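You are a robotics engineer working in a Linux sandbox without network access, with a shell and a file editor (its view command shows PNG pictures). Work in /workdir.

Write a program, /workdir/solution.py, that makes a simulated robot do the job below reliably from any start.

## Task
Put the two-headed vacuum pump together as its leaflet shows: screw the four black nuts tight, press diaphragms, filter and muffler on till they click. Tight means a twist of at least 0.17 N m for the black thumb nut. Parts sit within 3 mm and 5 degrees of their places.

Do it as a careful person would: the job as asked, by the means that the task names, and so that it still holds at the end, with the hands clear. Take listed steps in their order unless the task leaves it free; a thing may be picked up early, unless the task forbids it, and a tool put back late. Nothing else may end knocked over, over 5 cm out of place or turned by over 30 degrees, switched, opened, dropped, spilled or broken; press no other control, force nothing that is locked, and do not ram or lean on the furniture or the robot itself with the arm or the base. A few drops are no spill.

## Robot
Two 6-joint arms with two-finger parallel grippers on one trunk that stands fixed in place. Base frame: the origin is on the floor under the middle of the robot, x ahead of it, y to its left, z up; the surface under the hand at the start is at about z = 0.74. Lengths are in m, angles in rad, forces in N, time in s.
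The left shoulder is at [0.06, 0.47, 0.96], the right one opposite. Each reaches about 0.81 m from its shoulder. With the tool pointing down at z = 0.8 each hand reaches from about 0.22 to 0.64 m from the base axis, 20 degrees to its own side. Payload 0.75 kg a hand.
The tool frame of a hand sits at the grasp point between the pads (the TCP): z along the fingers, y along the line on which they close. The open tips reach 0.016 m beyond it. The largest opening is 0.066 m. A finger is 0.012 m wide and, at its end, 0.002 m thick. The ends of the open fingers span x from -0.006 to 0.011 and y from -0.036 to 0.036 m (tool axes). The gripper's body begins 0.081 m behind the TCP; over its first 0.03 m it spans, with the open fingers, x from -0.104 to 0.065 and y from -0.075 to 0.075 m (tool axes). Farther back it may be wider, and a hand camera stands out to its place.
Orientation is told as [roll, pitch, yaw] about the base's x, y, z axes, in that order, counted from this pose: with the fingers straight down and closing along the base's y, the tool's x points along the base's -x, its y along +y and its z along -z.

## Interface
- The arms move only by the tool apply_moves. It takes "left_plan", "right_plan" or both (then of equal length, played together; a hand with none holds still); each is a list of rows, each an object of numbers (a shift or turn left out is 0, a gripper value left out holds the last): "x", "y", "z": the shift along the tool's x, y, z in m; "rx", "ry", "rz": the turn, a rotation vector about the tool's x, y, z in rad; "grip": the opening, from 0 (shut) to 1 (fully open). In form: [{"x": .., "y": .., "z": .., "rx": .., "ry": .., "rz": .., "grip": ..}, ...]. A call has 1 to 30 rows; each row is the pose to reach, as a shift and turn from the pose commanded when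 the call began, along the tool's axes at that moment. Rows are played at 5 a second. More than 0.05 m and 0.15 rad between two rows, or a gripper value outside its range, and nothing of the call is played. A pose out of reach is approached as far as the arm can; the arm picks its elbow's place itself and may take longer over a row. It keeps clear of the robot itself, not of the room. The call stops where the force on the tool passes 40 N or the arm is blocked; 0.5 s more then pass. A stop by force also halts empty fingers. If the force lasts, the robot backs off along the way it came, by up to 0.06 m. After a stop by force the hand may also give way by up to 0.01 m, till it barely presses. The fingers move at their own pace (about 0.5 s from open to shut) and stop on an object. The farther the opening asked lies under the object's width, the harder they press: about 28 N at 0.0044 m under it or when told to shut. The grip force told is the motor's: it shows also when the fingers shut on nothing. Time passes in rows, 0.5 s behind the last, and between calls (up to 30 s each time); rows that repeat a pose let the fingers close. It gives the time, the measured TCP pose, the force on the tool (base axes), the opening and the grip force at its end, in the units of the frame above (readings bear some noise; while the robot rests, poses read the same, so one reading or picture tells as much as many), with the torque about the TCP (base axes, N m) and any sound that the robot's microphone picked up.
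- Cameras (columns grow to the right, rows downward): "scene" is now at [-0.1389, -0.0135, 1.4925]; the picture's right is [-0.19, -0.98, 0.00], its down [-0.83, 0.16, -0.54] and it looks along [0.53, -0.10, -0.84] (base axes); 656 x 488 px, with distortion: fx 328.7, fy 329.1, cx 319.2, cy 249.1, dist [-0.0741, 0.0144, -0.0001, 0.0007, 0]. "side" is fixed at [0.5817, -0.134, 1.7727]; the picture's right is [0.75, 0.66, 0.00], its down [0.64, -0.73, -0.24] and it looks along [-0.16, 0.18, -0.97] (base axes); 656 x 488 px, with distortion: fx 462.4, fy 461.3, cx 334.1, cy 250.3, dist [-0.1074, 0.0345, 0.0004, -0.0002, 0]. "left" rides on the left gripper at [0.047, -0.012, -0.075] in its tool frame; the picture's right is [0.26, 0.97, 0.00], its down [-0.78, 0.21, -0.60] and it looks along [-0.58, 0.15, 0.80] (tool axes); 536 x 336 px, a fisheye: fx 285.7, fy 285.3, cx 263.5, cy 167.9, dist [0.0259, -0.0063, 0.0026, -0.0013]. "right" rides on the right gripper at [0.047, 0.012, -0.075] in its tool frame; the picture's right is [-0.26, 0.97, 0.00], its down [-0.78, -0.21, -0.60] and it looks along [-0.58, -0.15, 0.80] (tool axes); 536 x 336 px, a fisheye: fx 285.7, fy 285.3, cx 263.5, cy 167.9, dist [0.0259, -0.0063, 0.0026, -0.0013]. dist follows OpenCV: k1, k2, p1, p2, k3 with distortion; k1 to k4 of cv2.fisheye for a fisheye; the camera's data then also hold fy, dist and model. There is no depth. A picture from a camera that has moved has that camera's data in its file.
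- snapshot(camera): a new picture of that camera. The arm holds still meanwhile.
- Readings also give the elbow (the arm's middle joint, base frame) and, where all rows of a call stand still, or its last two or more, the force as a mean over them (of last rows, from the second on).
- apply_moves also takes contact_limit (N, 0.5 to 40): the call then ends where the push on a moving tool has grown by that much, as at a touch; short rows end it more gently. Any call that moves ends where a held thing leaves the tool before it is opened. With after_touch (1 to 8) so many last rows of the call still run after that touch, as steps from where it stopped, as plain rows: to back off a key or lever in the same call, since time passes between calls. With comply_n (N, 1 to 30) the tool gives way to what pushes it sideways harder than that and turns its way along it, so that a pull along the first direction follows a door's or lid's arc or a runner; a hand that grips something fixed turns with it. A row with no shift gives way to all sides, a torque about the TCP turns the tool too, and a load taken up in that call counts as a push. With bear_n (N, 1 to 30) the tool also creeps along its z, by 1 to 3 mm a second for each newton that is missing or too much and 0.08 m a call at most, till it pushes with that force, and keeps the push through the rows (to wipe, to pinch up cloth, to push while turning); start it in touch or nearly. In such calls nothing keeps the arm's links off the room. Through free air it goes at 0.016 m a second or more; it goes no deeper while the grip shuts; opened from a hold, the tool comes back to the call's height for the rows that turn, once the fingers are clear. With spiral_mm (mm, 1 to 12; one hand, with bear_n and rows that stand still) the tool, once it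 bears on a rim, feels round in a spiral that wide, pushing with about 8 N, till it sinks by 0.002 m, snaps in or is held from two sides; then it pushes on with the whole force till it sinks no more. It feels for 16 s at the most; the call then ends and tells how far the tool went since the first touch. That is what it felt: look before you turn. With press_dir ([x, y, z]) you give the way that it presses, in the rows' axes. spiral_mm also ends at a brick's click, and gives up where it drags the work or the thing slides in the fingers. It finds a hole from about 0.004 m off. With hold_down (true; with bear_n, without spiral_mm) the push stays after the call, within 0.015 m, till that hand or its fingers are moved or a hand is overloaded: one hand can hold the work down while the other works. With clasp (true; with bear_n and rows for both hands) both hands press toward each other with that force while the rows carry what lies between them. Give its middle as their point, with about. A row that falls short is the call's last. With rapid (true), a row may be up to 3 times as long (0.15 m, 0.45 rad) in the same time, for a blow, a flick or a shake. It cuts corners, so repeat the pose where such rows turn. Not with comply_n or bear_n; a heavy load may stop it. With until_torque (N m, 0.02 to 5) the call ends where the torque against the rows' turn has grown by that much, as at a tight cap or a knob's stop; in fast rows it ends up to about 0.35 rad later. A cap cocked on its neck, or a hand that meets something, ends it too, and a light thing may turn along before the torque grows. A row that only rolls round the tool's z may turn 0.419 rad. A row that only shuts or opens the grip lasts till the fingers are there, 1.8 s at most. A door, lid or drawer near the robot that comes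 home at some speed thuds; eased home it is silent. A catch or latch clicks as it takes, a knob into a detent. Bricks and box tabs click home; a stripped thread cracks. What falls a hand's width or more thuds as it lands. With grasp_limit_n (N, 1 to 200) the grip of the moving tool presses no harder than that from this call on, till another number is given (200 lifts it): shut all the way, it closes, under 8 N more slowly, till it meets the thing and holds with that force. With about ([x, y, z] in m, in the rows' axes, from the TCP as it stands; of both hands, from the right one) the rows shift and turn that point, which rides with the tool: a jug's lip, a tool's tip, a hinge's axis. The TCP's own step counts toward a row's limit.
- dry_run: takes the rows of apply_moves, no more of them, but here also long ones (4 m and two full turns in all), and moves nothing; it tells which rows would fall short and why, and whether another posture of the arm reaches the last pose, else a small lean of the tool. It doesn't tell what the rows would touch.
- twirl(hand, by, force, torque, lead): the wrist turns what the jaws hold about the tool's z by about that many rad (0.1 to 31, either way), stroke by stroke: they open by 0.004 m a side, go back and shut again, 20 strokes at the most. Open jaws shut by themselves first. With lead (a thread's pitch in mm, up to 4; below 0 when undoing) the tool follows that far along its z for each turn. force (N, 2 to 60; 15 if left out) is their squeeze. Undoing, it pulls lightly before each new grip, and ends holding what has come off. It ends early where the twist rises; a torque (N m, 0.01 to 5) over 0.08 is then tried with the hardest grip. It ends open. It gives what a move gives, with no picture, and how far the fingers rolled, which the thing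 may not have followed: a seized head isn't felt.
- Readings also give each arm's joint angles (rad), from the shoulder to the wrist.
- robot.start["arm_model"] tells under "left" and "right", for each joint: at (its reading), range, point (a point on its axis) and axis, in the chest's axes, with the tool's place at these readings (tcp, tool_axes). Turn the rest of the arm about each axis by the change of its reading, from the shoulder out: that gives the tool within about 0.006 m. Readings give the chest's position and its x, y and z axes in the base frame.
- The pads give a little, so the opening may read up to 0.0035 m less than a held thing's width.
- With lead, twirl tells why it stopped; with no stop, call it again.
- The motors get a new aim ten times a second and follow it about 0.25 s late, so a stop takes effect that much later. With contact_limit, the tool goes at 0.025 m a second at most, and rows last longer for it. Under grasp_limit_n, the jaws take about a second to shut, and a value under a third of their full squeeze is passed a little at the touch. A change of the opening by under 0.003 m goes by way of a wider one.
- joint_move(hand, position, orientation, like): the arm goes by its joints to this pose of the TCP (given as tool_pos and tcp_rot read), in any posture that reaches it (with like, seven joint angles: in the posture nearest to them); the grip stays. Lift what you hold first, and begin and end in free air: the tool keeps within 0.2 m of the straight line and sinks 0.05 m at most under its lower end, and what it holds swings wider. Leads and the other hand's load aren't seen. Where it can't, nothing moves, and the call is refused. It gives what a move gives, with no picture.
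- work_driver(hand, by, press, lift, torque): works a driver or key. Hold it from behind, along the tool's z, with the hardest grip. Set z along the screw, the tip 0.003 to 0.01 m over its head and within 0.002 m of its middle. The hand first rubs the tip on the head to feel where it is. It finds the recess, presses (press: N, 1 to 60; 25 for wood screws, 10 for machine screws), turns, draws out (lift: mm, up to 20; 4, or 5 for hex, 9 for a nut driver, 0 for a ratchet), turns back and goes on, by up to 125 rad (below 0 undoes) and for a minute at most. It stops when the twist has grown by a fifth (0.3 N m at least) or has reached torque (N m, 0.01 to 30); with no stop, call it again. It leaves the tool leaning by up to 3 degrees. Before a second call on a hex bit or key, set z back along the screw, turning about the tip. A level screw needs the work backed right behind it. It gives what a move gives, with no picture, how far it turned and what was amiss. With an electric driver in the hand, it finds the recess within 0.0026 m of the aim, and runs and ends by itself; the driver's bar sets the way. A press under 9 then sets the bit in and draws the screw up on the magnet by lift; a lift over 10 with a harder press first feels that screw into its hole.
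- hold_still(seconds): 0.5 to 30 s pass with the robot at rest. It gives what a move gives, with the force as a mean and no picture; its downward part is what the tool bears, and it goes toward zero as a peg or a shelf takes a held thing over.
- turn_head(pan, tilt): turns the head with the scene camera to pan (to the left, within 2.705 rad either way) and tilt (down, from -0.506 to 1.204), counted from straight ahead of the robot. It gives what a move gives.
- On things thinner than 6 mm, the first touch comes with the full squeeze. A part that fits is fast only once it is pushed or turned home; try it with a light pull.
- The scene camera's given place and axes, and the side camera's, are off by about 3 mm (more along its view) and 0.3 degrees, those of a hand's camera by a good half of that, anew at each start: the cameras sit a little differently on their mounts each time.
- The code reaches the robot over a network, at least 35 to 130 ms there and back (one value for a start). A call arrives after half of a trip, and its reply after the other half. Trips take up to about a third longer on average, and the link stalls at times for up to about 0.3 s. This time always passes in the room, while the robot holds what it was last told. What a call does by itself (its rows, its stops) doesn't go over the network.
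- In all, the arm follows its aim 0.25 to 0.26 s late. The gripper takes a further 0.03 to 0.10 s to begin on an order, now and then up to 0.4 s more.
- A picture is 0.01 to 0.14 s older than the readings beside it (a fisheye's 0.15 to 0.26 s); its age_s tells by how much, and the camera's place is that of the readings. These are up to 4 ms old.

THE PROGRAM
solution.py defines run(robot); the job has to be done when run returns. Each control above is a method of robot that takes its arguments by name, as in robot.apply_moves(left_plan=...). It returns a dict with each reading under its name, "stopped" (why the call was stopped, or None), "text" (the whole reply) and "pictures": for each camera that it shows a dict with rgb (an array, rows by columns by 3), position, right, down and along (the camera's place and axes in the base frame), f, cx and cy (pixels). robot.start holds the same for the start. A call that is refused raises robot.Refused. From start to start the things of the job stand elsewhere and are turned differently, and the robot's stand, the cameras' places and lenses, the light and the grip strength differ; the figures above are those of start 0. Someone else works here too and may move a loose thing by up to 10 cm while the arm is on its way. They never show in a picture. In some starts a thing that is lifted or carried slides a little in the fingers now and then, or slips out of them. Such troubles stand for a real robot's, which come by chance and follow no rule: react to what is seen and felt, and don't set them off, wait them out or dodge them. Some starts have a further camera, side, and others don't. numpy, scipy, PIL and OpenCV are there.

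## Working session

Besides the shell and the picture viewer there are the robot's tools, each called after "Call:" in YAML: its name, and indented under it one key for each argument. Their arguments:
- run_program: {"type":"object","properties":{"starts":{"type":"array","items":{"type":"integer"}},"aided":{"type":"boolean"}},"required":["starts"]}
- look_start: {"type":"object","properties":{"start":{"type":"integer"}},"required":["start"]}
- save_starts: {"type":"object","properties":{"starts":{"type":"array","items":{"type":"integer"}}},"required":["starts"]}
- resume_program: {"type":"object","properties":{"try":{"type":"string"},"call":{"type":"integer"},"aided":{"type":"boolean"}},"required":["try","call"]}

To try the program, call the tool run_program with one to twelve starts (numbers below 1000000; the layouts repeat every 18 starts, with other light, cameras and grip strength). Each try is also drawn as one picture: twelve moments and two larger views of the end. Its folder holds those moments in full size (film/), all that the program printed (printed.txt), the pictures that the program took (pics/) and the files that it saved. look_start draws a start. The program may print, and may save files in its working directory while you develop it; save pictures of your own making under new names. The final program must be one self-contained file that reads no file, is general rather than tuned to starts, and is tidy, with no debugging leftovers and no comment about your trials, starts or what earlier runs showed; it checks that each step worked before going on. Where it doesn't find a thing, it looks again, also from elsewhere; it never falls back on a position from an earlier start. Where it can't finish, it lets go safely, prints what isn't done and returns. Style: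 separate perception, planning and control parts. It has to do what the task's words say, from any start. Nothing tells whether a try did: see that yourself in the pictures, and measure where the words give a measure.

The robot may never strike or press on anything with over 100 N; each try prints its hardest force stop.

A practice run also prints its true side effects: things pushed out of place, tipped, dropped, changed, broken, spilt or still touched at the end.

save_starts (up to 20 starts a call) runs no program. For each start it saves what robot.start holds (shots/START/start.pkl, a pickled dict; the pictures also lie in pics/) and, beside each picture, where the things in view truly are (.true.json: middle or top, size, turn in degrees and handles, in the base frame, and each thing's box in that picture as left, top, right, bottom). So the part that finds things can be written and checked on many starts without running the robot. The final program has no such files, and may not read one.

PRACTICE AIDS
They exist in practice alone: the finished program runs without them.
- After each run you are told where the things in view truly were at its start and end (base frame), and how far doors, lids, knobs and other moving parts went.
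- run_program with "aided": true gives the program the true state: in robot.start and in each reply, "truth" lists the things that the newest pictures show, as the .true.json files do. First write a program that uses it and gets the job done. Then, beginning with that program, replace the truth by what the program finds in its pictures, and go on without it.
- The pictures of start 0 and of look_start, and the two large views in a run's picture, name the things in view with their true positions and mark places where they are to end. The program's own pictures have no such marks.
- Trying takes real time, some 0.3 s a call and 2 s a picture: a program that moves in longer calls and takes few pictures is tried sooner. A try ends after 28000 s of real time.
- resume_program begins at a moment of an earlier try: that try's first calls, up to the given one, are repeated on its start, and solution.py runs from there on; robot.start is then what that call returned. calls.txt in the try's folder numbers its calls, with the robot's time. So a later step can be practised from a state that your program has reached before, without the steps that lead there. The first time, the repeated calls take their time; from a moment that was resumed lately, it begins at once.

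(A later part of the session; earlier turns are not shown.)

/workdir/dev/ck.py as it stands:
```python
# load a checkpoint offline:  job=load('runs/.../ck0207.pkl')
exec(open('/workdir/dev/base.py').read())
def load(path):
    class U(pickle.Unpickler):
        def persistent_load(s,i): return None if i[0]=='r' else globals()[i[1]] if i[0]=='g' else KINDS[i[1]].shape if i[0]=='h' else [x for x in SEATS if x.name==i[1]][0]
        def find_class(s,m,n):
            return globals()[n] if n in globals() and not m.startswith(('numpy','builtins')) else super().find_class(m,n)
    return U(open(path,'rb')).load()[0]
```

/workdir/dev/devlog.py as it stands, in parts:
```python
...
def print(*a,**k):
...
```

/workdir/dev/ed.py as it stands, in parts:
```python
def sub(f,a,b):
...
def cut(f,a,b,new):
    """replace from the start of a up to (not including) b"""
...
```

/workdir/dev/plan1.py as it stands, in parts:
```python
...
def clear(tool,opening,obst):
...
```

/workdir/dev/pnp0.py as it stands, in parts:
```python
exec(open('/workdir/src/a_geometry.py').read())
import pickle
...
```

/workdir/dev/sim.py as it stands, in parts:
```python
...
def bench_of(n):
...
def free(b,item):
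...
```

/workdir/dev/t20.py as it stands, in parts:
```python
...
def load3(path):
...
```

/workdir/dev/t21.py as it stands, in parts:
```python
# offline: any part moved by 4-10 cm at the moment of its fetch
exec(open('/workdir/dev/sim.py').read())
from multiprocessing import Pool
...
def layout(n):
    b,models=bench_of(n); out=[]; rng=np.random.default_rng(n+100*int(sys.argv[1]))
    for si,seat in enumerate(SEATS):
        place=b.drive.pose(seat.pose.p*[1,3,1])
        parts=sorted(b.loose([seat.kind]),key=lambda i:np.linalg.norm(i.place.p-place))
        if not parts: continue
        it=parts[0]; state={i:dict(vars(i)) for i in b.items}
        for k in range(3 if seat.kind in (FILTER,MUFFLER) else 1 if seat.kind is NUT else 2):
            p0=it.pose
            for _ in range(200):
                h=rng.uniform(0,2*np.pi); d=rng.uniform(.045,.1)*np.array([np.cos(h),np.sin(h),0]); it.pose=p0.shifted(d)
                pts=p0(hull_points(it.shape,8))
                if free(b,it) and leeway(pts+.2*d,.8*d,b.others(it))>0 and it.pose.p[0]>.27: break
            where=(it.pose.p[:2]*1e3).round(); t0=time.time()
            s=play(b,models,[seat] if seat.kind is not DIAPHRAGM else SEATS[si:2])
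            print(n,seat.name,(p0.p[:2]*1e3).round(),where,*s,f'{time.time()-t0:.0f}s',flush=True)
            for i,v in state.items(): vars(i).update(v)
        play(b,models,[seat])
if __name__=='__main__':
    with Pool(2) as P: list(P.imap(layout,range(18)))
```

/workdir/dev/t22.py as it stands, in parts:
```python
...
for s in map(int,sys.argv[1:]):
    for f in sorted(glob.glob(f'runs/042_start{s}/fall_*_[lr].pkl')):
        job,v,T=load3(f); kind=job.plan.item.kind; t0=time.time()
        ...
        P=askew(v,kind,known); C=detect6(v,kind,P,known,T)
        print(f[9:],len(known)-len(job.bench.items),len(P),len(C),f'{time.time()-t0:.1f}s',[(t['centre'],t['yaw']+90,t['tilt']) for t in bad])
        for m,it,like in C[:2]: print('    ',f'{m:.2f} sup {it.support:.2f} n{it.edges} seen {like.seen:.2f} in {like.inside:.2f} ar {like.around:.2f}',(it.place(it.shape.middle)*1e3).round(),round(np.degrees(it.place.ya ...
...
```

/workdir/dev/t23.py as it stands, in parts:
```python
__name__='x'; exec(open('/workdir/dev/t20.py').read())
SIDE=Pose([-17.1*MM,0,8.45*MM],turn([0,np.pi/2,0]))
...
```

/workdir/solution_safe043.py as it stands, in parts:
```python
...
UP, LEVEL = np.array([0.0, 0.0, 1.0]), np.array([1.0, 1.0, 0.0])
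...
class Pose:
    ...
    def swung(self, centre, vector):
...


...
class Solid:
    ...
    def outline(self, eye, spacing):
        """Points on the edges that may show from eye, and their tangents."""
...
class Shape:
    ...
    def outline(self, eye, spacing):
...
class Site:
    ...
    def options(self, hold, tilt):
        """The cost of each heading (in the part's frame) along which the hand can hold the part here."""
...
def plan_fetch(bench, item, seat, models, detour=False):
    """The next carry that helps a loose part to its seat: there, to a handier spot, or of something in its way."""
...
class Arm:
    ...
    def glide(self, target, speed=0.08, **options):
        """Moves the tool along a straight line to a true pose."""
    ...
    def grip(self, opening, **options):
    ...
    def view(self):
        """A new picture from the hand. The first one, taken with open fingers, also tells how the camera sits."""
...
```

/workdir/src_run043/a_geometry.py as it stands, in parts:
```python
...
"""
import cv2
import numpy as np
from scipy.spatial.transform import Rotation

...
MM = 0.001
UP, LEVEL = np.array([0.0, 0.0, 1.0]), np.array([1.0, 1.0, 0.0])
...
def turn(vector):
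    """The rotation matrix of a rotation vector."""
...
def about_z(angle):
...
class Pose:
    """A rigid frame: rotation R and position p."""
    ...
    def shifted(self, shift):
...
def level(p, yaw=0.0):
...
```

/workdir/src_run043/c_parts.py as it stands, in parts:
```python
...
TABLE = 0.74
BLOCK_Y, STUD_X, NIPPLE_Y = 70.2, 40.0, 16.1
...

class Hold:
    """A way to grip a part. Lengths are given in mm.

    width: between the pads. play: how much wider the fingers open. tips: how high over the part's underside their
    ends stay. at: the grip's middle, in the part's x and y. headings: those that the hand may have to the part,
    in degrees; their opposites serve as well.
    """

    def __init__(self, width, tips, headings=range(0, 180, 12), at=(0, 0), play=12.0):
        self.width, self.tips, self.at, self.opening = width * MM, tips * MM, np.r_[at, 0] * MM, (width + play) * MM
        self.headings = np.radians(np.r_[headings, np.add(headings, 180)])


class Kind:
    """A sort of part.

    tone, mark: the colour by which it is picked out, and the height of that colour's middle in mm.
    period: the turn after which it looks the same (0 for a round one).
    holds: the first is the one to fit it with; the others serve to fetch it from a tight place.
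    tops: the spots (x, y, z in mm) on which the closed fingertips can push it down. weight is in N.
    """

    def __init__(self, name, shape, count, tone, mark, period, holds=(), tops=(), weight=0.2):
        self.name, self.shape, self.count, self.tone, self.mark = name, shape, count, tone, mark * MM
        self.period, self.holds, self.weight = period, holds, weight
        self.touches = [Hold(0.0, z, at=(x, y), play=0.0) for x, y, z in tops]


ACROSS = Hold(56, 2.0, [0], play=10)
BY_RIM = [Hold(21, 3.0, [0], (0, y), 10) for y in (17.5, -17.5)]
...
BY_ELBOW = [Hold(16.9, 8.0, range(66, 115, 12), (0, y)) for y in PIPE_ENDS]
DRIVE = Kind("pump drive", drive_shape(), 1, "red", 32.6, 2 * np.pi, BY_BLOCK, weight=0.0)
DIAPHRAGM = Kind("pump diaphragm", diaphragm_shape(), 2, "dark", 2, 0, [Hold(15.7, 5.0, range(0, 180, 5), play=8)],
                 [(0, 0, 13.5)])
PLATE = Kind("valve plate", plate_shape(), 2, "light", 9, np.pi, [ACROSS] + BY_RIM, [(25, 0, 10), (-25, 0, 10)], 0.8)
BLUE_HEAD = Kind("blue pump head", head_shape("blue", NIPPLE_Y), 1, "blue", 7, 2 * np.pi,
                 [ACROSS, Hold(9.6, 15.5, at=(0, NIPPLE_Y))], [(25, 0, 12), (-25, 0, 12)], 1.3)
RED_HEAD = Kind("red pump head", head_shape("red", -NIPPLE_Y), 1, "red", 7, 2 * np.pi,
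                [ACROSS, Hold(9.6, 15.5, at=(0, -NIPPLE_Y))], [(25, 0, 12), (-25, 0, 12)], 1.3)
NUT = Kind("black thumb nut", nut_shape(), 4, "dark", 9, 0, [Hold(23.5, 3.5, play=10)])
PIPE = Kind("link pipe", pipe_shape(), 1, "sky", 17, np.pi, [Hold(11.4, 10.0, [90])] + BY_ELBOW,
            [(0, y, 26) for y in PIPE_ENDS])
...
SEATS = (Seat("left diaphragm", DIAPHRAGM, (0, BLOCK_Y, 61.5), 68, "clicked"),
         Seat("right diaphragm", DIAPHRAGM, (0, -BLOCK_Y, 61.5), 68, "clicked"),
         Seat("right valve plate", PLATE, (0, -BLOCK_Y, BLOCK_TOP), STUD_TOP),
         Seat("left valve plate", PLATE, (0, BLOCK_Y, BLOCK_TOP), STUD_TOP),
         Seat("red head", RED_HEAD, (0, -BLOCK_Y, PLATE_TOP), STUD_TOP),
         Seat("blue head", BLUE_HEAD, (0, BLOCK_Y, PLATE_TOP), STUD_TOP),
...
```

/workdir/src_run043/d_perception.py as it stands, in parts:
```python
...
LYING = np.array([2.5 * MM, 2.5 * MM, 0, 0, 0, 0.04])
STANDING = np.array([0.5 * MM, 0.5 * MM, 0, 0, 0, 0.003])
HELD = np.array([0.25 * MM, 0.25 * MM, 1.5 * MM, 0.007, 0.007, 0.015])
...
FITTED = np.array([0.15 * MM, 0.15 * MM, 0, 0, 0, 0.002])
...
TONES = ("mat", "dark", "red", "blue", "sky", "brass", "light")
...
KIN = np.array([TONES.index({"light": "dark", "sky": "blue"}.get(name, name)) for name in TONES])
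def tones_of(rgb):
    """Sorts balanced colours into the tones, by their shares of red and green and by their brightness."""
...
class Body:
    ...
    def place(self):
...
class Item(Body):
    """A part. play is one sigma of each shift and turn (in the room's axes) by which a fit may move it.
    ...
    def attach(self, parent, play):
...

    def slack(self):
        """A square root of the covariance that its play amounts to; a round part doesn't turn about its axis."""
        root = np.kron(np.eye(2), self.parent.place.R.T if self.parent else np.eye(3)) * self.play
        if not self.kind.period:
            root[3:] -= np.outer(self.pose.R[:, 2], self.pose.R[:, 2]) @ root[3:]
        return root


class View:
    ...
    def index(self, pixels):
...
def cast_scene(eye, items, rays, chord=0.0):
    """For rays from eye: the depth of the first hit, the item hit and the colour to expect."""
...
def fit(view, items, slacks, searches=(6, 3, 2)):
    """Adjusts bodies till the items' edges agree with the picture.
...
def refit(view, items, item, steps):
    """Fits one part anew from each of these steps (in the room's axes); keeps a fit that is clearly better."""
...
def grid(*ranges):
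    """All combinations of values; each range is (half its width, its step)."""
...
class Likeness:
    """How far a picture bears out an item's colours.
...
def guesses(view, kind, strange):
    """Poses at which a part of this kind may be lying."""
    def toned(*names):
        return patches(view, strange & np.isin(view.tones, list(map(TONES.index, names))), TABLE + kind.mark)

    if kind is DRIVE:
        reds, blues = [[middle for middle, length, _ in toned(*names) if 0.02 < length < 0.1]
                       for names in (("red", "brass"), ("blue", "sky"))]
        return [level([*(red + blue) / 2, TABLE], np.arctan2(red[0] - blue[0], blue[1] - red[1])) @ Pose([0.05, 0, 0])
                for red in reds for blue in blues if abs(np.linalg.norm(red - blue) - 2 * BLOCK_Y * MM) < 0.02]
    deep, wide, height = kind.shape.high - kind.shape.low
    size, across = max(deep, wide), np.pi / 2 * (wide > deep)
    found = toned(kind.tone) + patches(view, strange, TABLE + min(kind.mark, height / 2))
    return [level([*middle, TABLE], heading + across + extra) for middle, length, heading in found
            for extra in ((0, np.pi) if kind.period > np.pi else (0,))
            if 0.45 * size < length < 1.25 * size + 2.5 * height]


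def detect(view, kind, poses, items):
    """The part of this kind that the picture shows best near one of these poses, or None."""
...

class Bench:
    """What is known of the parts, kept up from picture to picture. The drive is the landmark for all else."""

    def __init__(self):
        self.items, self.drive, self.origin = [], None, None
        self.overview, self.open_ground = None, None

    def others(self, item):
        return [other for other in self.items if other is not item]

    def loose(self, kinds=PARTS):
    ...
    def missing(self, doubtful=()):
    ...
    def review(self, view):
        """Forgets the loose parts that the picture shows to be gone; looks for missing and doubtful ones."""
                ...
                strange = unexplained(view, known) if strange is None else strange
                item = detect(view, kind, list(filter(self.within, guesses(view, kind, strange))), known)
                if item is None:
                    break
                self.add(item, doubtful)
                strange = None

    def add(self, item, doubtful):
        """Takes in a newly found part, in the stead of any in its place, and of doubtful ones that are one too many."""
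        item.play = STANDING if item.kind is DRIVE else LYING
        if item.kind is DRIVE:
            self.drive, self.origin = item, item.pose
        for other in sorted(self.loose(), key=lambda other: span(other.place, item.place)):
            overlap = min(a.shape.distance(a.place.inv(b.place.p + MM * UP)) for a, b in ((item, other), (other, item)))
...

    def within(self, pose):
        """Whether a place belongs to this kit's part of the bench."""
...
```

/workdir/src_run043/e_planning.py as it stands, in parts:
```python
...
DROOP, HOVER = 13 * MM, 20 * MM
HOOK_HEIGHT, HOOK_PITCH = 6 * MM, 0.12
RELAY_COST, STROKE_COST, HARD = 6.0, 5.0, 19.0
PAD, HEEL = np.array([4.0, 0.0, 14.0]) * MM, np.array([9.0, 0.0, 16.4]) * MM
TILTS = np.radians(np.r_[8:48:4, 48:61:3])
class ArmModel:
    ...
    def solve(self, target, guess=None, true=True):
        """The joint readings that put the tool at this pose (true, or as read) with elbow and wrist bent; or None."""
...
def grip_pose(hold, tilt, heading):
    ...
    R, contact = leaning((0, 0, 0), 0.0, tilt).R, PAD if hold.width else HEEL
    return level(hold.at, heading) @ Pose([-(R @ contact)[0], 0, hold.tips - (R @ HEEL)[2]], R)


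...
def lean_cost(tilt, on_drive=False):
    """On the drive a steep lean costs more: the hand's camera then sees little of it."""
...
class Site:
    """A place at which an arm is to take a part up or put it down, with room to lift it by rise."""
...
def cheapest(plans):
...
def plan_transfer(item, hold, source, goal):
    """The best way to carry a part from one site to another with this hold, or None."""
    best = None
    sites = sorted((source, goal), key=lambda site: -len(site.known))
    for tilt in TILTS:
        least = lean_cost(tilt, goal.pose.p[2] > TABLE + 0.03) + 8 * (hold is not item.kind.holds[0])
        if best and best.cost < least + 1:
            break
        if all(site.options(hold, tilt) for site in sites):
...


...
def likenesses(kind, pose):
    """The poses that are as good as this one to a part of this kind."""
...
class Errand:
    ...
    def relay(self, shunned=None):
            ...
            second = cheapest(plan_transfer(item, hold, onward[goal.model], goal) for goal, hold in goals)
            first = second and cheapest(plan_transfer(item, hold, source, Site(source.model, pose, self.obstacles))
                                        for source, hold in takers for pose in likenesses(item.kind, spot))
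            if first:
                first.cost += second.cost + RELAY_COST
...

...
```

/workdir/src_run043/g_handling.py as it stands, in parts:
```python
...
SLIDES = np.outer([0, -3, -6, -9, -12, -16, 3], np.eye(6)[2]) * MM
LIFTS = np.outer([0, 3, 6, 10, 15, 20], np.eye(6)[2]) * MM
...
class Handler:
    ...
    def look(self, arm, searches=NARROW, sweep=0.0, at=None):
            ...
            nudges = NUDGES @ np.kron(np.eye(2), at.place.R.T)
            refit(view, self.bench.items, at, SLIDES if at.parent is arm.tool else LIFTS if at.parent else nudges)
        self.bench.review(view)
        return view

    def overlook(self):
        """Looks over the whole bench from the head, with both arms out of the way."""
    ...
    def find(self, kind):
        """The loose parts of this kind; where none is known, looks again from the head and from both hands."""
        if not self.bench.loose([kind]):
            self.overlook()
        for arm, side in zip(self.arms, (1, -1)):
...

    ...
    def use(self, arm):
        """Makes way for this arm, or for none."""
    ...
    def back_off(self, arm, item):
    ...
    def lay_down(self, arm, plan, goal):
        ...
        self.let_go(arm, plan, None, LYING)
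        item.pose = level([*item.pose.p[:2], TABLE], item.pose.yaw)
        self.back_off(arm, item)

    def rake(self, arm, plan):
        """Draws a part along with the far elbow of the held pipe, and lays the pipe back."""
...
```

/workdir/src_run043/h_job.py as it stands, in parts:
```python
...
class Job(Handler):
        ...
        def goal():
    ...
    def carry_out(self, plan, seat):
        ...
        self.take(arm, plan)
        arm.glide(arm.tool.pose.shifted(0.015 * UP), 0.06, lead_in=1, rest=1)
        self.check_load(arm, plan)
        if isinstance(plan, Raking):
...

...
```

```bash
cd /workdir; export OMP_NUM_THREADS=1 OPENBLAS_NUM_THREADS=1; python3 - <<'E'
import sys; sys.path.insert(0,'dev')
from ed import *
sub('a_geometry.py','''"""
import cv2
''','''"""
from itertools import combinations_with_replacement

import cv2
''')
sub('c_parts.py','''    tops: the spots (x, y, z in mm) on which the closed fingertips can push it down. weight is in N.
    """

    def __init__(self, name, shape, count, tone, mark, period, holds=(), tops=(), weight=0.2):
        self.name, self.shape, self.count, self.tone, self.mark = name, shape, count, tone, mark * MM
        self.period, self.holds, self.weight = period, holds, weight
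''','''    tops: the spots (x, y, z in mm) on which the closed fingertips can push it down. weight is in N.
    badge: a coloured oblong on a flat part, by which it is known at any slant: its tone, sides and height in mm.
    """

    def __init__(self, name, shape, count, tone, mark, period, holds=(), tops=(), weight=0.2, badge=None):
        self.name, self.shape, self.count, self.tone, self.mark = name, shape, count, tone, mark * MM
        self.period, self.holds, self.weight, self.badge = period, holds, weight, badge
''')
sub('c_parts.py','''[ACROSS] + BY_RIM, [(25, 0, 10), (-25, 0, 10)], 0.8)''','''[ACROSS] + BY_RIM, [(25, 0, 10), (-25, 0, 10)], 0.8,
             ("red", 23.6, 43.6, 9.6))''')
sub('c_parts.py','''at=(0, NIPPLE_Y))], [(25, 0, 12), (-25, 0, 12)], 1.3)''','''at=(0, NIPPLE_Y))], [(25, 0, 12), (-25, 0, 12)], 1.3, ("blue", 104, 60, 6))''')
sub('c_parts.py','''at=(0, -NIPPLE_Y))], [(25, 0, 12), (-25, 0, 12)], 1.3)''','''at=(0, -NIPPLE_Y))], [(25, 0, 12), (-25, 0, 12)], 1.3, ("red", 104, 60, 6))''')
sub('d_perception.py','''STANDING = np''','''TOSSED = np.array([15 * MM] * 3 + [0.15] * 3)
PROPPED = np.array([2.5 * MM] * 3 + [0.03] * 3)
STANDING = np''')
sub('d_perception.py','''class Bench:
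''','''SLANTS = [turn([x, y, 0]) for x, y in grid((1.0, 0.2), (1.0, 0.2)) if np.hypot(x, y) < 1.05]


def badge_pieces(view, tone, items):
    """The outlines of the largest patches of a tone that no known item accounts for."""
    mask, known = (KIN[view.tones] == TONES.index(tone)) & view.clear, np.zeros(view.clear.shape, np.uint8)
    rows, columns = np.nonzero(mask)
    if len(rows):
        colours = cast_scene(view.eye, items, view.rays(np.column_stack([columns, rows])))[2]
        known[rows, columns] = KIN[tones_of(colours)] == TONES.index(tone)
    mask = (mask & (cv2.dilate(known, np.ones((3, 3))) == 0)).astype(np.uint8)
    mask = cv2.morphologyEx(mask, cv2.MORPH_OPEN, np.ones((2, 2)))
    return sorted(cv2.findContours(mask, cv2.RETR_EXTERNAL, cv2.CHAIN_APPROX_SIMPLE)[0], key=cv2.contourArea)[-12:]


def slanted_guesses(view, kind, outline):
    """The poses, near the camera, at which the badge of a part of this kind would show with this outline."""
    deep, wide, height = np.array(kind.badge[1:]) * MM
    rays, found = view.rays(outline[:, 0]), []
    for slant in (slant for slant in SLANTS if np.max(rays @ slant[:, 2]) < -0.2):
        flat = ((rays @ slant[:, :2]) / -(rays @ slant[:, 2:])).astype(np.float32)
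        middle, sides, angle = cv2.minAreaRect(flat)
        if min(sides) > 0.04:
            depth, across = np.sqrt(deep * wide / np.prod(sides)), (sides[1] > sides[0]) == (deep > wide)
            pose = Pose(view.eye, slant) @ level(np.r_[middle, -1] * depth - height * UP, np.radians(angle + 90 * across))
            misfit = abs(abs(np.log(sides[0] / sides[1])) - abs(np.log(deep / wide))) - cv2.contourArea(flat) / np.prod(sides)
            if misfit < -0.6 and -0.025 < pose.p[2] - TABLE < 0.12 and np.linalg.norm(pose.p - view.eye) < 0.45:
                found.append((misfit, pose))
    return [pose @ level((0, 0, 0), extra) for _, pose in sorted(found, key=lambda each: each[0])[:12]
            for extra in np.arange(0, kind.period, np.pi)]


def detect_propped(view, kind, items):
    """A flat part of this kind that has fallen and lies on other things, at any slant; or None."""
    pieces, found = badge_pieces(view, kind.badge[0], items) if kind.badge else [], []
    for pair in combinations_with_replacement(pieces, 2):
        for pose in slanted_guesses(view, kind, cv2.convexHull(np.vstack(pair))):
            item = Item(kind, pose, TOSSED)
            if Likeness(view, item, []).inside > 0.7:
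                close = [other for other in items if np.linalg.norm(other.place.p - pose.p) < 0.2]
                fit(view, [item], {item: item.slack()}, (10, 6, 3))
                fit(view, close + [item], {item: item.slack()}, (4, 2, 2))
                like = Likeness(view, item, close)
                if item.support > 0.77 and like.inside > 0.9 and like.seen > 0.6:
                    found.append(item)
    return max(found, key=lambda item: item.support, default=None)


class Bench:
''')
sub('d_perception.py','''                item = detect(view, kind, list(filter(self.within, guesses(view, kind, strange))), known)
                if item is None:
                    break
                self.add(item, doubtful)
                strange = None
''','''                item = (detect(view, kind, list(filter(self.within, guesses(view, kind, strange))), known)
                        or detect_propped(view, kind, known))
                if item is None or not self.within(item.pose):
                    break
                self.add(item, doubtful)
                strange = None

    def reconsider(self, view, item):
        """Looks whether a loose part that fits the picture poorly is propped up on something."""
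        propped = detect_propped(view, item.kind, self.others(item))
        if propped and np.linalg.norm(propped.pose.p - item.pose.p) < 0.05:
            item.pose, item.support = propped.pose, propped.support
            item.come_to_rest()
''')
sub('d_perception.py','''        item.play = STANDING if item.kind is DRIVE else LYING
        if item.kind is DRIVE:
            self.drive, self.origin = item, item.pose
''','''        item.come_to_rest()
        if item.kind is DRIVE:
            self.drive, self.origin, item.play = item, item.pose, STANDING
''')
sub('d_perception.py','''    def slack(self):
        """A square root of the covariance that its play''','''    def come_to_rest(self):
        """Takes a loose part to lie flat on the mat where it nearly does, and else to be propped up."""
        flat = self.pose.lean < 0.05 and self.pose.p[2] < TABLE + 4 * MM
        self.pose, self.play = (level([*self.pose.p[:2], TABLE], self.pose.yaw), LYING) if flat else (self.pose, PROPPED)

    def slack(self):
        """A square root of the covariance that its play''')
sub('g_handling.py','''            refit(view, self.bench.items, at, SLIDES if at.parent is arm.tool else LIFTS if at.parent else nudges)
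''','''            refit(view, self.bench.items, at, SLIDES if at.parent is arm.tool else LIFTS if at.parent else nudges)
            if at.support < 0.7 and at.parent is None:
                self.bench.reconsider(view, at)
''')
sub('g_handling.py','''        """The loose parts of this kind; where none is known, looks again from the head and from both hands."""
        if not self.bench.loose([kind]):
            self.overlook()''','''        """The loose parts of this kind; where one is missing, looks again from the head and from both hands."""
        if kind in self.bench.missing():
            self.overlook()''')
sub('g_handling.py','''                if not self.bench.loose([kind]):
                    self.use(arm)''','''                if kind in self.bench.missing():
                    self.use(arm)''')
sub('g_handling.py','''        item.pose = level([*item.pose.p[:2], TABLE], item.pose.yaw)
        self.back_off(arm, item)

    def rake''','''        item.pose = Pose([*item.pose.p[:2], goal.p[2]], about_z(item.pose.yaw - goal.yaw) @ goal.R)
        item.come_to_rest()
        self.back_off(arm, item)

    def rake''')
sub('h_job.py','''        arm.glide(arm.tool.pose.shifted(0.015 * UP), 0.06, lead_in=1, rest=1)
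''','''        among_studs = plan.origin.p[2] > TABLE + 0.05
        arm.glide(arm.tool.pose.shifted((0.04 if among_studs else 0.015) * UP), 0.06, lead_in=1, rest=1)
''')
E
cat > dev/t24.py <<'E'
__name__='x'; exec(open('/workdir/dev/t20.py').read())
for s in map(int,sys.argv[1:]):
    F=sorted(glob.glob(f'runs/042_start{s}/fall_*_[lr].pkl'))
    for f in F[:2]:
        job,v,T=load3(f); kind=job.plan.item.kind; t0=time.time(); b=job.bench
        was=[(i,i.support) for i in b.loose([kind])]
        for i in b.loose([kind]):
            if i.support<.7 and i.edges>15: b.reconsider(v,i)
        b.review(v)
        print(f[9:],[round(s,2) for _,s in was],[((i.place.p*1e3).round(),round(np.degrees(i.place.lean)),round(i.support,2)) for i in b.loose([kind])],f'{time.time()-t0:.1f}s')
    it=[i for i in b.loose([kind]) if i.play is PROPPED]
    if it:
        seat=[x for x in SEATS if x not in job.done][0]; t0=time.time()
        p=plan_fetch(b,it[0],seat,job.models)
        print('   PLAN',seat.name,p and (type(p).__name__,p.item.kind.name,'LR'[p.model is job.models[1]],round(p.cost),p.item.kind.holds.index(p.hold),round(180-np.degrees(p.grip.lean)),(p.goal.p*1e3).round()),f'{time.time()-t0:.1f}s')
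E
python3 dev/t24.py 136 137 139 140 141 144 145 147; awk 'length>120 {print FILENAME": "FNR}' src/*.py
```

```text
start136/fall_0115_r.pkl [np.float64(0.46)] [(array([552., 147., 740.]), 0, np.float64(0.46)), (array([ 535., -101.,  830.]), 54, np.float64(0.85))] 0.7s
start136/fall_0118_r.pkl [np.float64(0.75)] [(array([552., 147., 740.]), 0, np.float64(0.75)), (array([ 535., -100.,  829.]), 54, np.float64(0.89))] 1.1s
   PLAN right valve plate ('Transfer', 'valve plate', 'R', 5, 0, 12, array([536., -89., 806.])) 0.1s
start137/fall_0165_r.pkl [np.float64(0.83)] [(array([524., 139., 740.]), 0, np.float64(0.83)), (array([534., -89., 809.]), 0, np.float64(0.97))] 0.7s
start137/fall_0168_r.pkl [np.float64(1.0)] [(array([524., 139., 740.]), 0, np.float64(1.0)), (array([536., -88., 807.]), 0, np.float64(0.97))] 1.3s
   PLAN right valve plate ('Transfer', 'valve plate', 'R', 3, 0, 16, array([536., -87., 806.])) 0.3s
start139/fall_0123_r.pkl [0.0, np.float64(0.55)] [(array([534., 135., 740.]), 0, 0.0), (array([ 537., -147.,  744.]), 7, np.float64(0.86))] 1.0s
start139/fall_0126_r.pkl [np.float64(0.67), np.float64(0.43)] [(array([534., 135., 740.]), 0, np.float64(0.67)), (array([ 537., -147.,  744.]), 7, np.float64(1.0))] 1.3s
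   PLAN right valve plate ('Transfer', 'valve plate', 'R', 18, 2, 8, array([ 415., -220.,  740.])) 5.9s
start140/fall_0195_l.pkl [] [(array([530.,  11., 811.]), 13, np.float64(0.91))] 1.2s
start140/fall_0198_l.pkl [] [(array([531.,  11., 810.]), 13, np.float64(0.95))] 1.3s
   PLAN left valve plate ('Transfer', 'valve plate', 'R', 26, 2, 16, array([325.,  80., 740.])) 6.2s
start141/fall_0202_r.pkl [] [] 1.6s
start141/fall_0205_r.pkl [] [] 4.3s
start144/fall_0184_l.pkl [] [(array([407.,  13., 757.]), 17, np.float64(1.0))] 1.1s
start144/fall_0187_l.pkl [] [(array([407.,  13., 756.]), 17, np.float64(1.0))] 1.2s
   PLAN left valve plate ('Transfer', 'valve plate', 'L', 4, 0, 20, array([515.,  65., 806.])) 0.3s
start145/fall_0288_l.pkl [np.float64(0.43)] [(array([475., 155., 749.]), 10, np.float64(0.95))] 1.1s
start145/fall_0291_l.pkl [np.float64(0.4)] [(array([475., 156., 750.]), 10, np.float64(0.83))] 1.1s
   PLAN red head ('Transfer', 'red pump head', 'L', 10, 0, 8, array([325.,   0., 740.])) 5.9s
start147/fall_0102_r.pkl [0.0, np.float64(0.54)] [(array([569., 131., 740.]), 0, 0.0), (array([ 554., -159.,  743.]), 7, np.float64(1.0))] 1.2s
start147/fall_0105_r.pkl [0.0, np.float64(0.58)] [(array([569., 131., 740.]), 0, 0.0), (array([ 554., -159.,  744.]), 6, np.float64(1.0))] 1.3s
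   PLAN right valve plate ('Transfer', 'valve plate', 'R', 17, 2, 8, array([ 580., -240.,  740.])) 5.7s
src/d_perception.py: 135
src/d_perception.py: 455
src/d_perception.py: 456
```

```bash
cd /workdir; export OMP_NUM_THREADS=1 OPENBLAS_NUM_THREADS=1; python3 - <<'E'
import sys; sys.path.insert(0,'dev')
from ed import *
cut('c_parts.py','class Hold:','class Kind:','''UPRIGHT, ON_SIDE = Pose(), Pose(np.array([-17.1, 0, 8.45]) * MM, turn([0, np.pi / 2, 0]))


class Hold:
    """A way to grip a part. Lengths are given in mm, angles in degrees.

    width: between the pads. play: how much wider the fingers open. tips: how high over the part's underside their
    ends stay. at: the grip's middle, in the part's x and y. headings: those that the hand may have to the part;
    their opposites serve as well. roll: how far the hand is swung about the part's y, to take it off its side.
    stance: how the part is put down.
    """

    def __init__(self, width, tips, headings=range(0, 180, 12), at=(0, 0), play=12.0, roll=0.0, stance=UPRIGHT):
        self.width, self.tips, self.at, self.opening = width * MM, tips * MM, np.r_[at, 0] * MM, (width + play) * MM
        self.headings = np.radians(np.r_[headings, np.add(headings, 180)])
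        self.roll, self.stance = np.radians(roll), stance


''')
sub('c_parts.py','''        self.touches = [Hold(0.0''','''        self.stances = [UPRIGHT] + [hold.stance for hold in holds if hold.stance is not UPRIGHT]
        self.touches = [Hold(0.0''')
sub('c_parts.py','''DRIVE = Kind("pump''','''TOPPLED = [Hold(11.4, 13.0, [90], play=8, roll=-54), Hold(11.4, 12.0, [90], roll=-90, stance=ON_SIDE)]
DRIVE = Kind("pump''')
sub('c_parts.py','''[90])] + BY_ELBOW,''','''[90])] + BY_ELBOW + TOPPLED,''')
cut('d_perception.py','    def come_to_rest(self):','    def slack(self):','''    def come_to_rest(self):
        """Takes a loose part to lie flat on the mat where it nearly does, and else to be propped up."""
        self.play = PROPPED
        for stance in self.kind.stances:
            frame = self.pose @ stance.inv
            if frame.lean < 0.05 and frame.p[2] < TABLE + 4 * MM:
                self.pose, self.play = level([*frame.p[:2], TABLE], frame.yaw) @ stance, LYING

''')
sub('d_perception.py','''    return [level([*middle, TABLE], heading + across + extra) for middle, length, heading in found
            for extra in ((0, np.pi) if kind.period > np.pi else (0,))
            if 0.45''','''    return [level([*middle, TABLE], heading + across + extra) @ stance for middle, length, heading in found
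            for stance in kind.stances for extra in (0, np.pi)[:1 + (kind.period > np.pi or stance is ON_SIDE)]
            if 0.45''')
cut('d_perception.py','def slanted_guesses','def detect_propped','''def slanted_guesses(view, kind, outline):
    """The poses, near the camera, at which the badge of a part of this kind would show with this outline."""
    deep, wide, height = np.array(kind.badge[1:]) * MM
    rays, found = view.rays(outline[:, 0]), []
    for slant in (slant for slant in SLANTS if np.max(rays @ slant[:, 2]) < -0.2):
        flat = ((rays @ slant[:, :2]) / -(rays @ slant[:, 2:])).astype(np.float32)
        middle, sides, angle = cv2.minAreaRect(flat)
        if min(sides) > 0.04:
            depth = np.sqrt(deep * wide / np.prod(sides))
            heading = np.radians(angle + 90 * ((sides[1] > sides[0]) == (deep > wide)))
            pose = Pose(view.eye, slant) @ level(np.r_[middle, -1] * depth - height * UP, heading)
            misfit = abs(abs(np.log(sides[0] / sides[1])) - abs(np.log(deep / wide)))
            misfit += 1 - cv2.contourArea(flat) / np.prod(sides)
            if misfit < 0.4 and -0.025 < pose.p[2] - TABLE < 0.12 and np.linalg.norm(pose.p - view.eye) < 0.45:
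                found.append((misfit, pose))
    return [pose @ level((0, 0, 0), extra) for _, pose in sorted(found, key=lambda each: each[0])[:12]
            for extra in np.arange(0, kind.period, np.pi)]


''')
sub('e_planning.py','''    return level(hold.at, heading) @ Pose([-(R @ contact)[0], 0, hold.tips - (R @ HEEL)[2]], R)''',
'''    pose = level(hold.at, heading) @ Pose([-(R @ contact)[0], 0, hold.tips - (R @ HEEL)[2]], R)
    return pose.swung(ROLL_AXIS, [0, hold.roll, 0])''')
sub('e_planning.py','''HOOK_HEIGHT, HOOK_PITCH = 6 * MM, 0.12
''','''HOOK_HEIGHT, HOOK_PITCH = 6 * MM, 0.12
ROLL_AXIS = 17.1 * MM * UP
''')
sub('e_planning.py','''    sites = sorted((source, goal), key=lambda site: -len(site.known))
    for tilt in TILTS:
        least = lean_cost(tilt, goal.pose.p[2] > TABLE + 0.03) + 8 * (hold is not item.kind.holds[0])
''','''    sites = sorted((source, goal), key=lambda site: -len(site.known))
    toll = 8 * (hold is not item.kind.holds[0]) + 30 * (hold.stance is ON_SIDE)
    for tilt in TILTS:
        least = lean_cost(tilt, goal.pose.p[2] > TABLE + 0.03) + toll
''')
sub('e_planning.py','''            first = second and cheapest(plan_transfer(item, hold, source, Site(source.model, pose, self.obstacles))
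                                        for source, hold in takers for pose in likenesses(item.kind, spot))''','''            first = second and cheapest(
                plan_transfer(item, hold, source, Site(source.model, pose @ hold.stance, self.obstacles))
                for source, hold in takers for pose in likenesses(item.kind, spot))''')
E
cat > dev/t25.py <<'E'
# offline: the pipe lying on its side
exec(open('/workdir/dev/sim.py').read())
from multiprocessing import Pool
def case(a):
    n,k=a; rng=np.random.default_rng(n*100+k); b,models=bench_of(n); t0=time.time()
    for seat in SEATS[:10]:
        it=b.loose([seat.kind])
        if it: it[0].pose=b.drive.pose@seat.pose; it[0].attach(b.drive,FITTED)
    it=b.loose([PIPE])[0]; p0=it.pose
    for _ in range(200):
        it.pose=level(p0.p+[*rng.uniform(-.08,.08,2),0],p0.yaw+rng.normal(0,.5)+np.pi*rng.integers(2))@ON_SIDE
        if free(b,it): break
    story=[(it.pose.p[:2]*1e3).round(),round(np.degrees(it.pose.yaw))]
    for _ in range(5):
        p=plan_fetch(b,it,SEATS[10],models)
        if not p: story.append('FAIL'); break
        story.append(f"| {p.item.kind.name[-4:]} {'LR'[p.model is models[1]]}{p.cost:.0f} hold{p.item.kind.holds.index(p.hold)} {(p.goal.p[:2]*1e3).round()} {np.degrees(p.goal.yaw):.0f}")
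        if p.hold is TOPPLED[0]: story+=[p.model.solve(x@p.grip).round(1) for x in (p.origin,p.goal)]
        p.item.pose=p.goal
        if not p.is_relay: break
    return a,story+[f'{time.time()-t0:.0f}s']
if __name__=='__main__':
    with Pool(2) as P:
        for r in P.imap(case,[(n,0) for n in range(18)]): print(r[0],*r[1],flush=True)
E
timeout 560 python3 dev/t25.py
```

```text
(0, 0) [380.  37.] 174 | pipe R53 hold4 [402. -20.] 180 | pipe L53 hold4 [387.  -0.] 180 | pipe L53 hold4 [402. -20.] 180 | pipe L53 hold4 [387.  -0.] 180 | pipe L53 hold4 [402. -20.] 180 36s
(1, 0) [380.   1.] -124 | pipe L53 hold4 [387.  -0.] 180 | pipe L53 hold4 [402. -20.] 180 | pipe L53 hold4 [387.  -0.] 180 | pipe L53 hold4 [402. -20.] 180 | pipe L53 hold4 [387.  -0.] 180 36s
(2, 0) [460.  22.] -177 | pipe R55 hold4 [387.  -0.] 180 | pipe L53 hold4 [402. -20.] 180 | pipe L53 hold4 [387.  -0.] 180 | pipe L53 hold4 [402. -20.] 180 | pipe L53 hold4 [387.  -0.] 180 37s
(3, 0) [433.   5.] -169 | pipe R54 hold4 [387.  -0.] 180 | pipe L53 hold4 [402. -20.] 180 | pipe L53 hold4 [387.  -0.] 180 | pipe L53 hold4 [402. -20.] 180 | pipe L53 hold4 [387.  -0.] 180 37s
(4, 0) [364. -13.] 69 | pipe L53 hold4 [353.   0.] 0 | pipe L53 hold4 [338.   0.] 0 | pipe L53 hold4 [338.   0.] 0 | pipe L53 hold4 [338.   0.] 0 | pipe L53 hold4 [338.   0.] 0 29s
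(5, 0) [415.  21.] -17 | pipe R53 hold4 [383. -20.] 0 | pipe L53 hold4 [353.   0.] 0 | pipe L53 hold4 [338.   0.] 0 | pipe L53 hold4 [338.   0.] 0 | pipe L53 hold4 [338.   0.] 0 28s
(6, 0) [401. -94.] 162 | pipe L28 hold3 [415. -80.] 0 [ 1.2  1.2  0.8 -0.7  1.   2.8] [ 1.2  1.1  1.  -1.2  0.9  0.3] | pipe R8 hold0 [540. -25.] 0 8s
(7, 0) [347. -61.] -6 | pipe R54 hold4 [338. -60.] 0 | pipe R54 hold4 [338. -60.] 0 | pipe R54 hold4 [338. -60.] 0 | pipe R54 hold4 [338. -60.] 0 | pipe R54 hold4 [338. -60.] 0 30s
(8, 0) [ 383. -138.] -176 | pipe R53 hold4 [ 417. -140.] 180 | pipe R34 hold3 [ 415. -120.] 0 [ 1.   0.6  2.  -1.5  0.4  0.7] [ 1.1  0.8  1.8 -1.4  0.9 -2.4] | pipe R8 hold0 [540. -25.] 0 15s
(9, 0) [328. -85.] -142 | pipe L54 hold4 [372. -80.] 180 | pipe R53 hold4 [402. -80.] 180 | pipe R53 hold4 [387.  -0.] 180 | pipe L53 hold4 [387.  -0.] 180 | pipe L53 hold4 [387.  -0.] 180 34s
(10, 0) [423. -88.] 28 | pipe R55 hold4 [417. -80.] 180 | pipe R53 hold4 [387.  -0.] 180 | pipe L53 hold4 [387.  -0.] 180 | pipe L53 hold4 [387.  -0.] 180 | pipe L53 hold4 [387.  -0.] 180 35s
(11, 0) [348. -59.] 17 | pipe L54 hold4 [338. -60.] 0 | pipe R54 hold4 [338. -60.] 0 | pipe R54 hold4 [338. -60.] 0 | pipe R54 hold4 [338. -60.] 0 | pipe R54 hold4 [338. -60.] 0 31s
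(12, 0) [398. -66.] 12 | pipe L55 hold4 [353.   0.] 0 | pipe L53 hold4 [353. -20.] 0 | pipe L53 hold4 [338.   0.] 0 | pipe R53 hold4 [338.   0.] 0 | pipe R53 hold4 [338.   0.] 0 31s
(13, 0) [403.   2.] -105 | pipe L53 hold4 [387.  -0.] 180 | pipe L53 hold4 [387.  -0.] 180 | pipe L53 hold4 [387.  -0.] 180 | pipe L53 hold4 [387.  -0.] 180 | pipe L53 hold4 [387.  -0.] 180 36s
(14, 0) [438.  45.] -179 | pipe R29 hold3 [400. -20.] 0 [ 1.1  1.   1.1 -0.8  0.7 -0. ] [ 1.2  1.   1.3 -1.2  1.1 -2.7] | pipe R8 hold0 [540. -25.] 0 8s
(15, 0) [336. -98.] 62 | pipe R54 hold4 [372.  -0.] 180 | pipe L53 hold4 [387.  -0.] 180 | pipe L53 hold4 [387.  -0.] 180 | pipe L53 hold4 [387.  -0.] 180 | pipe L53 hold4 [387.  -0.] 180 37s
(16, 0) [419.  61.] -146 | pipe L53 hold4 [387.  -0.] 180 | pipe L53 hold4 [387.  -0.] 180 | pipe L53 hold4 [387.  -0.] 180 | pipe L53 hold4 [387.  -0.] 180 | pipe L53 hold4 [387.  -0.] 180 37s
(17, 0) [356.  25.] -5 | pipe R53 hold4 [353.   0.] 0 | pipe L53 hold4 [338.   0.] 0 | pipe L53 hold4 [338.   0.] 0 | pipe L53 hold4 [338.   0.] 0 | pipe L53 hold4 [338.   0.] 0 30s
```

```bash
cd /workdir; export OMP_NUM_THREADS=1 OPENBLAS_NUM_THREADS=1; cat > dev/t26.py <<'E'
exec(open('/workdir/dev/sim.py').read())
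b,models=bench_of(0); m=models[0]
for roll in (-54,-45):
  hold=Hold(11.4,13,[90],play=8,roll=roll)
  for tag,st in (('source',ON_SIDE),('goal',UPRIGHT)):
    print(roll,tag,'rel yaw:',*[f'{a:5d}' for a in range(-180,180,20)])
    for r in (.4,.48,.55,.62,.69):
        p=m.shoulder*LEVEL+r*np.array([np.cos(-.8),np.sin(-.8),0])+TABLE*UP; row=[]
        for a in range(-180,180,20):
            S=Site(m,level(p,-.8+np.radians(a))@st,[]); row.append(min([lean_cost(t)+c for t in TILTS[:5] for c in S.options(hold,t).values()]+[99]))
        print(f'   r={r:.2f}          ',*[f'{c:5.0f}' for c in row])
E
python3 dev/t26.py
```

```text
-54 source rel yaw:  -180  -160  -140  -120  -100   -80   -60   -40   -20     0    20    40    60    80   100   120   140   160
   r=0.40              99    99    99    99     7     0     0     1     1     2     1     1     0     0     0     2     4     6
   r=0.48              99     4     3     1     0     0     0     1     4    99     4     1     0     0     0     1     3     4
   r=0.55               5     3     3     0     0     0     2    99    99    99    99    99     2     0     0     0     3     3
   r=0.62               4     3     1     0     1     3    99    99    99    99    99    99    99     3     1     0     1     3
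   r=0.69               2     2     1     2    99    99    99    99    99    99    99    99    99    99    99     2     1     2
-54 goal rel yaw:  -180  -160  -140  -120  -100   -80   -60   -40   -20     0    20    40    60    80   100   120   140   160
   r=0.40              99     2     1     1     1     1     5    10    99    99    99    99    99    99    99     1     1     2
   r=0.48              99    99    99     2     1     1     5     8    99    99    99    99     7     9     1     2    99    99
   r=0.55              99    99    99    99     4     1     3     7    99    99    99     7     3     1     4    99    99    99
   r=0.62              99    99    99    99    99     4     2     5    10    99    10     5     2     4    99    99    99    99
   r=0.69              99    99    99    99    99    99    99     2    99    99    99     2    99    99    99    99    99    99
-45 source rel yaw:  -180  -160  -140  -120  -100   -80   -60   -40   -20     0    20    40    60    80   100   120   140   160
   r=0.40              99    99    99    99    99     8     0     1     1     2     1     1     0     0     0     4     5    10
   r=0.48              99     8     4     2     0     0     0     2    99    99    99     2     0     0     0     2     4     8
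   r=0.55              99     6     3     1     0     1     5    99    99    99    99    99     5     1     0     1     3     6
   r=0.62              99     5     2     0     1    99    99    99    99    99    99    99    99    99     1     0     2     5
   r=0.69               4     3     1     2    99    99    99    99    99    99    99    99    99    99    99     2     1     3
-45 goal rel yaw:  -180  -160  -140  -120  -100   -80   -60   -40   -20     0    20    40    60    80   100   120   140   160
   r=0.40               2     1     1     0     0     0     4     5     9    99    99    99    99    99     8     0     1     1
   r=0.48              99    99     2     0     0     0     2     4     7    99     7     4     2     0     0     0     2    99
   r=0.55              99    99    99     4     0     0     1     3     5    99     5     3     1     0     0     4    99    99
   r=0.62              99    99    99    99    99     1     0     2     5    99     5     2     0     1    99    99    99    99
   r=0.69              99    99    99    99    99    99     2     1     3     4     3     1     2    99    99    99    99    99
```

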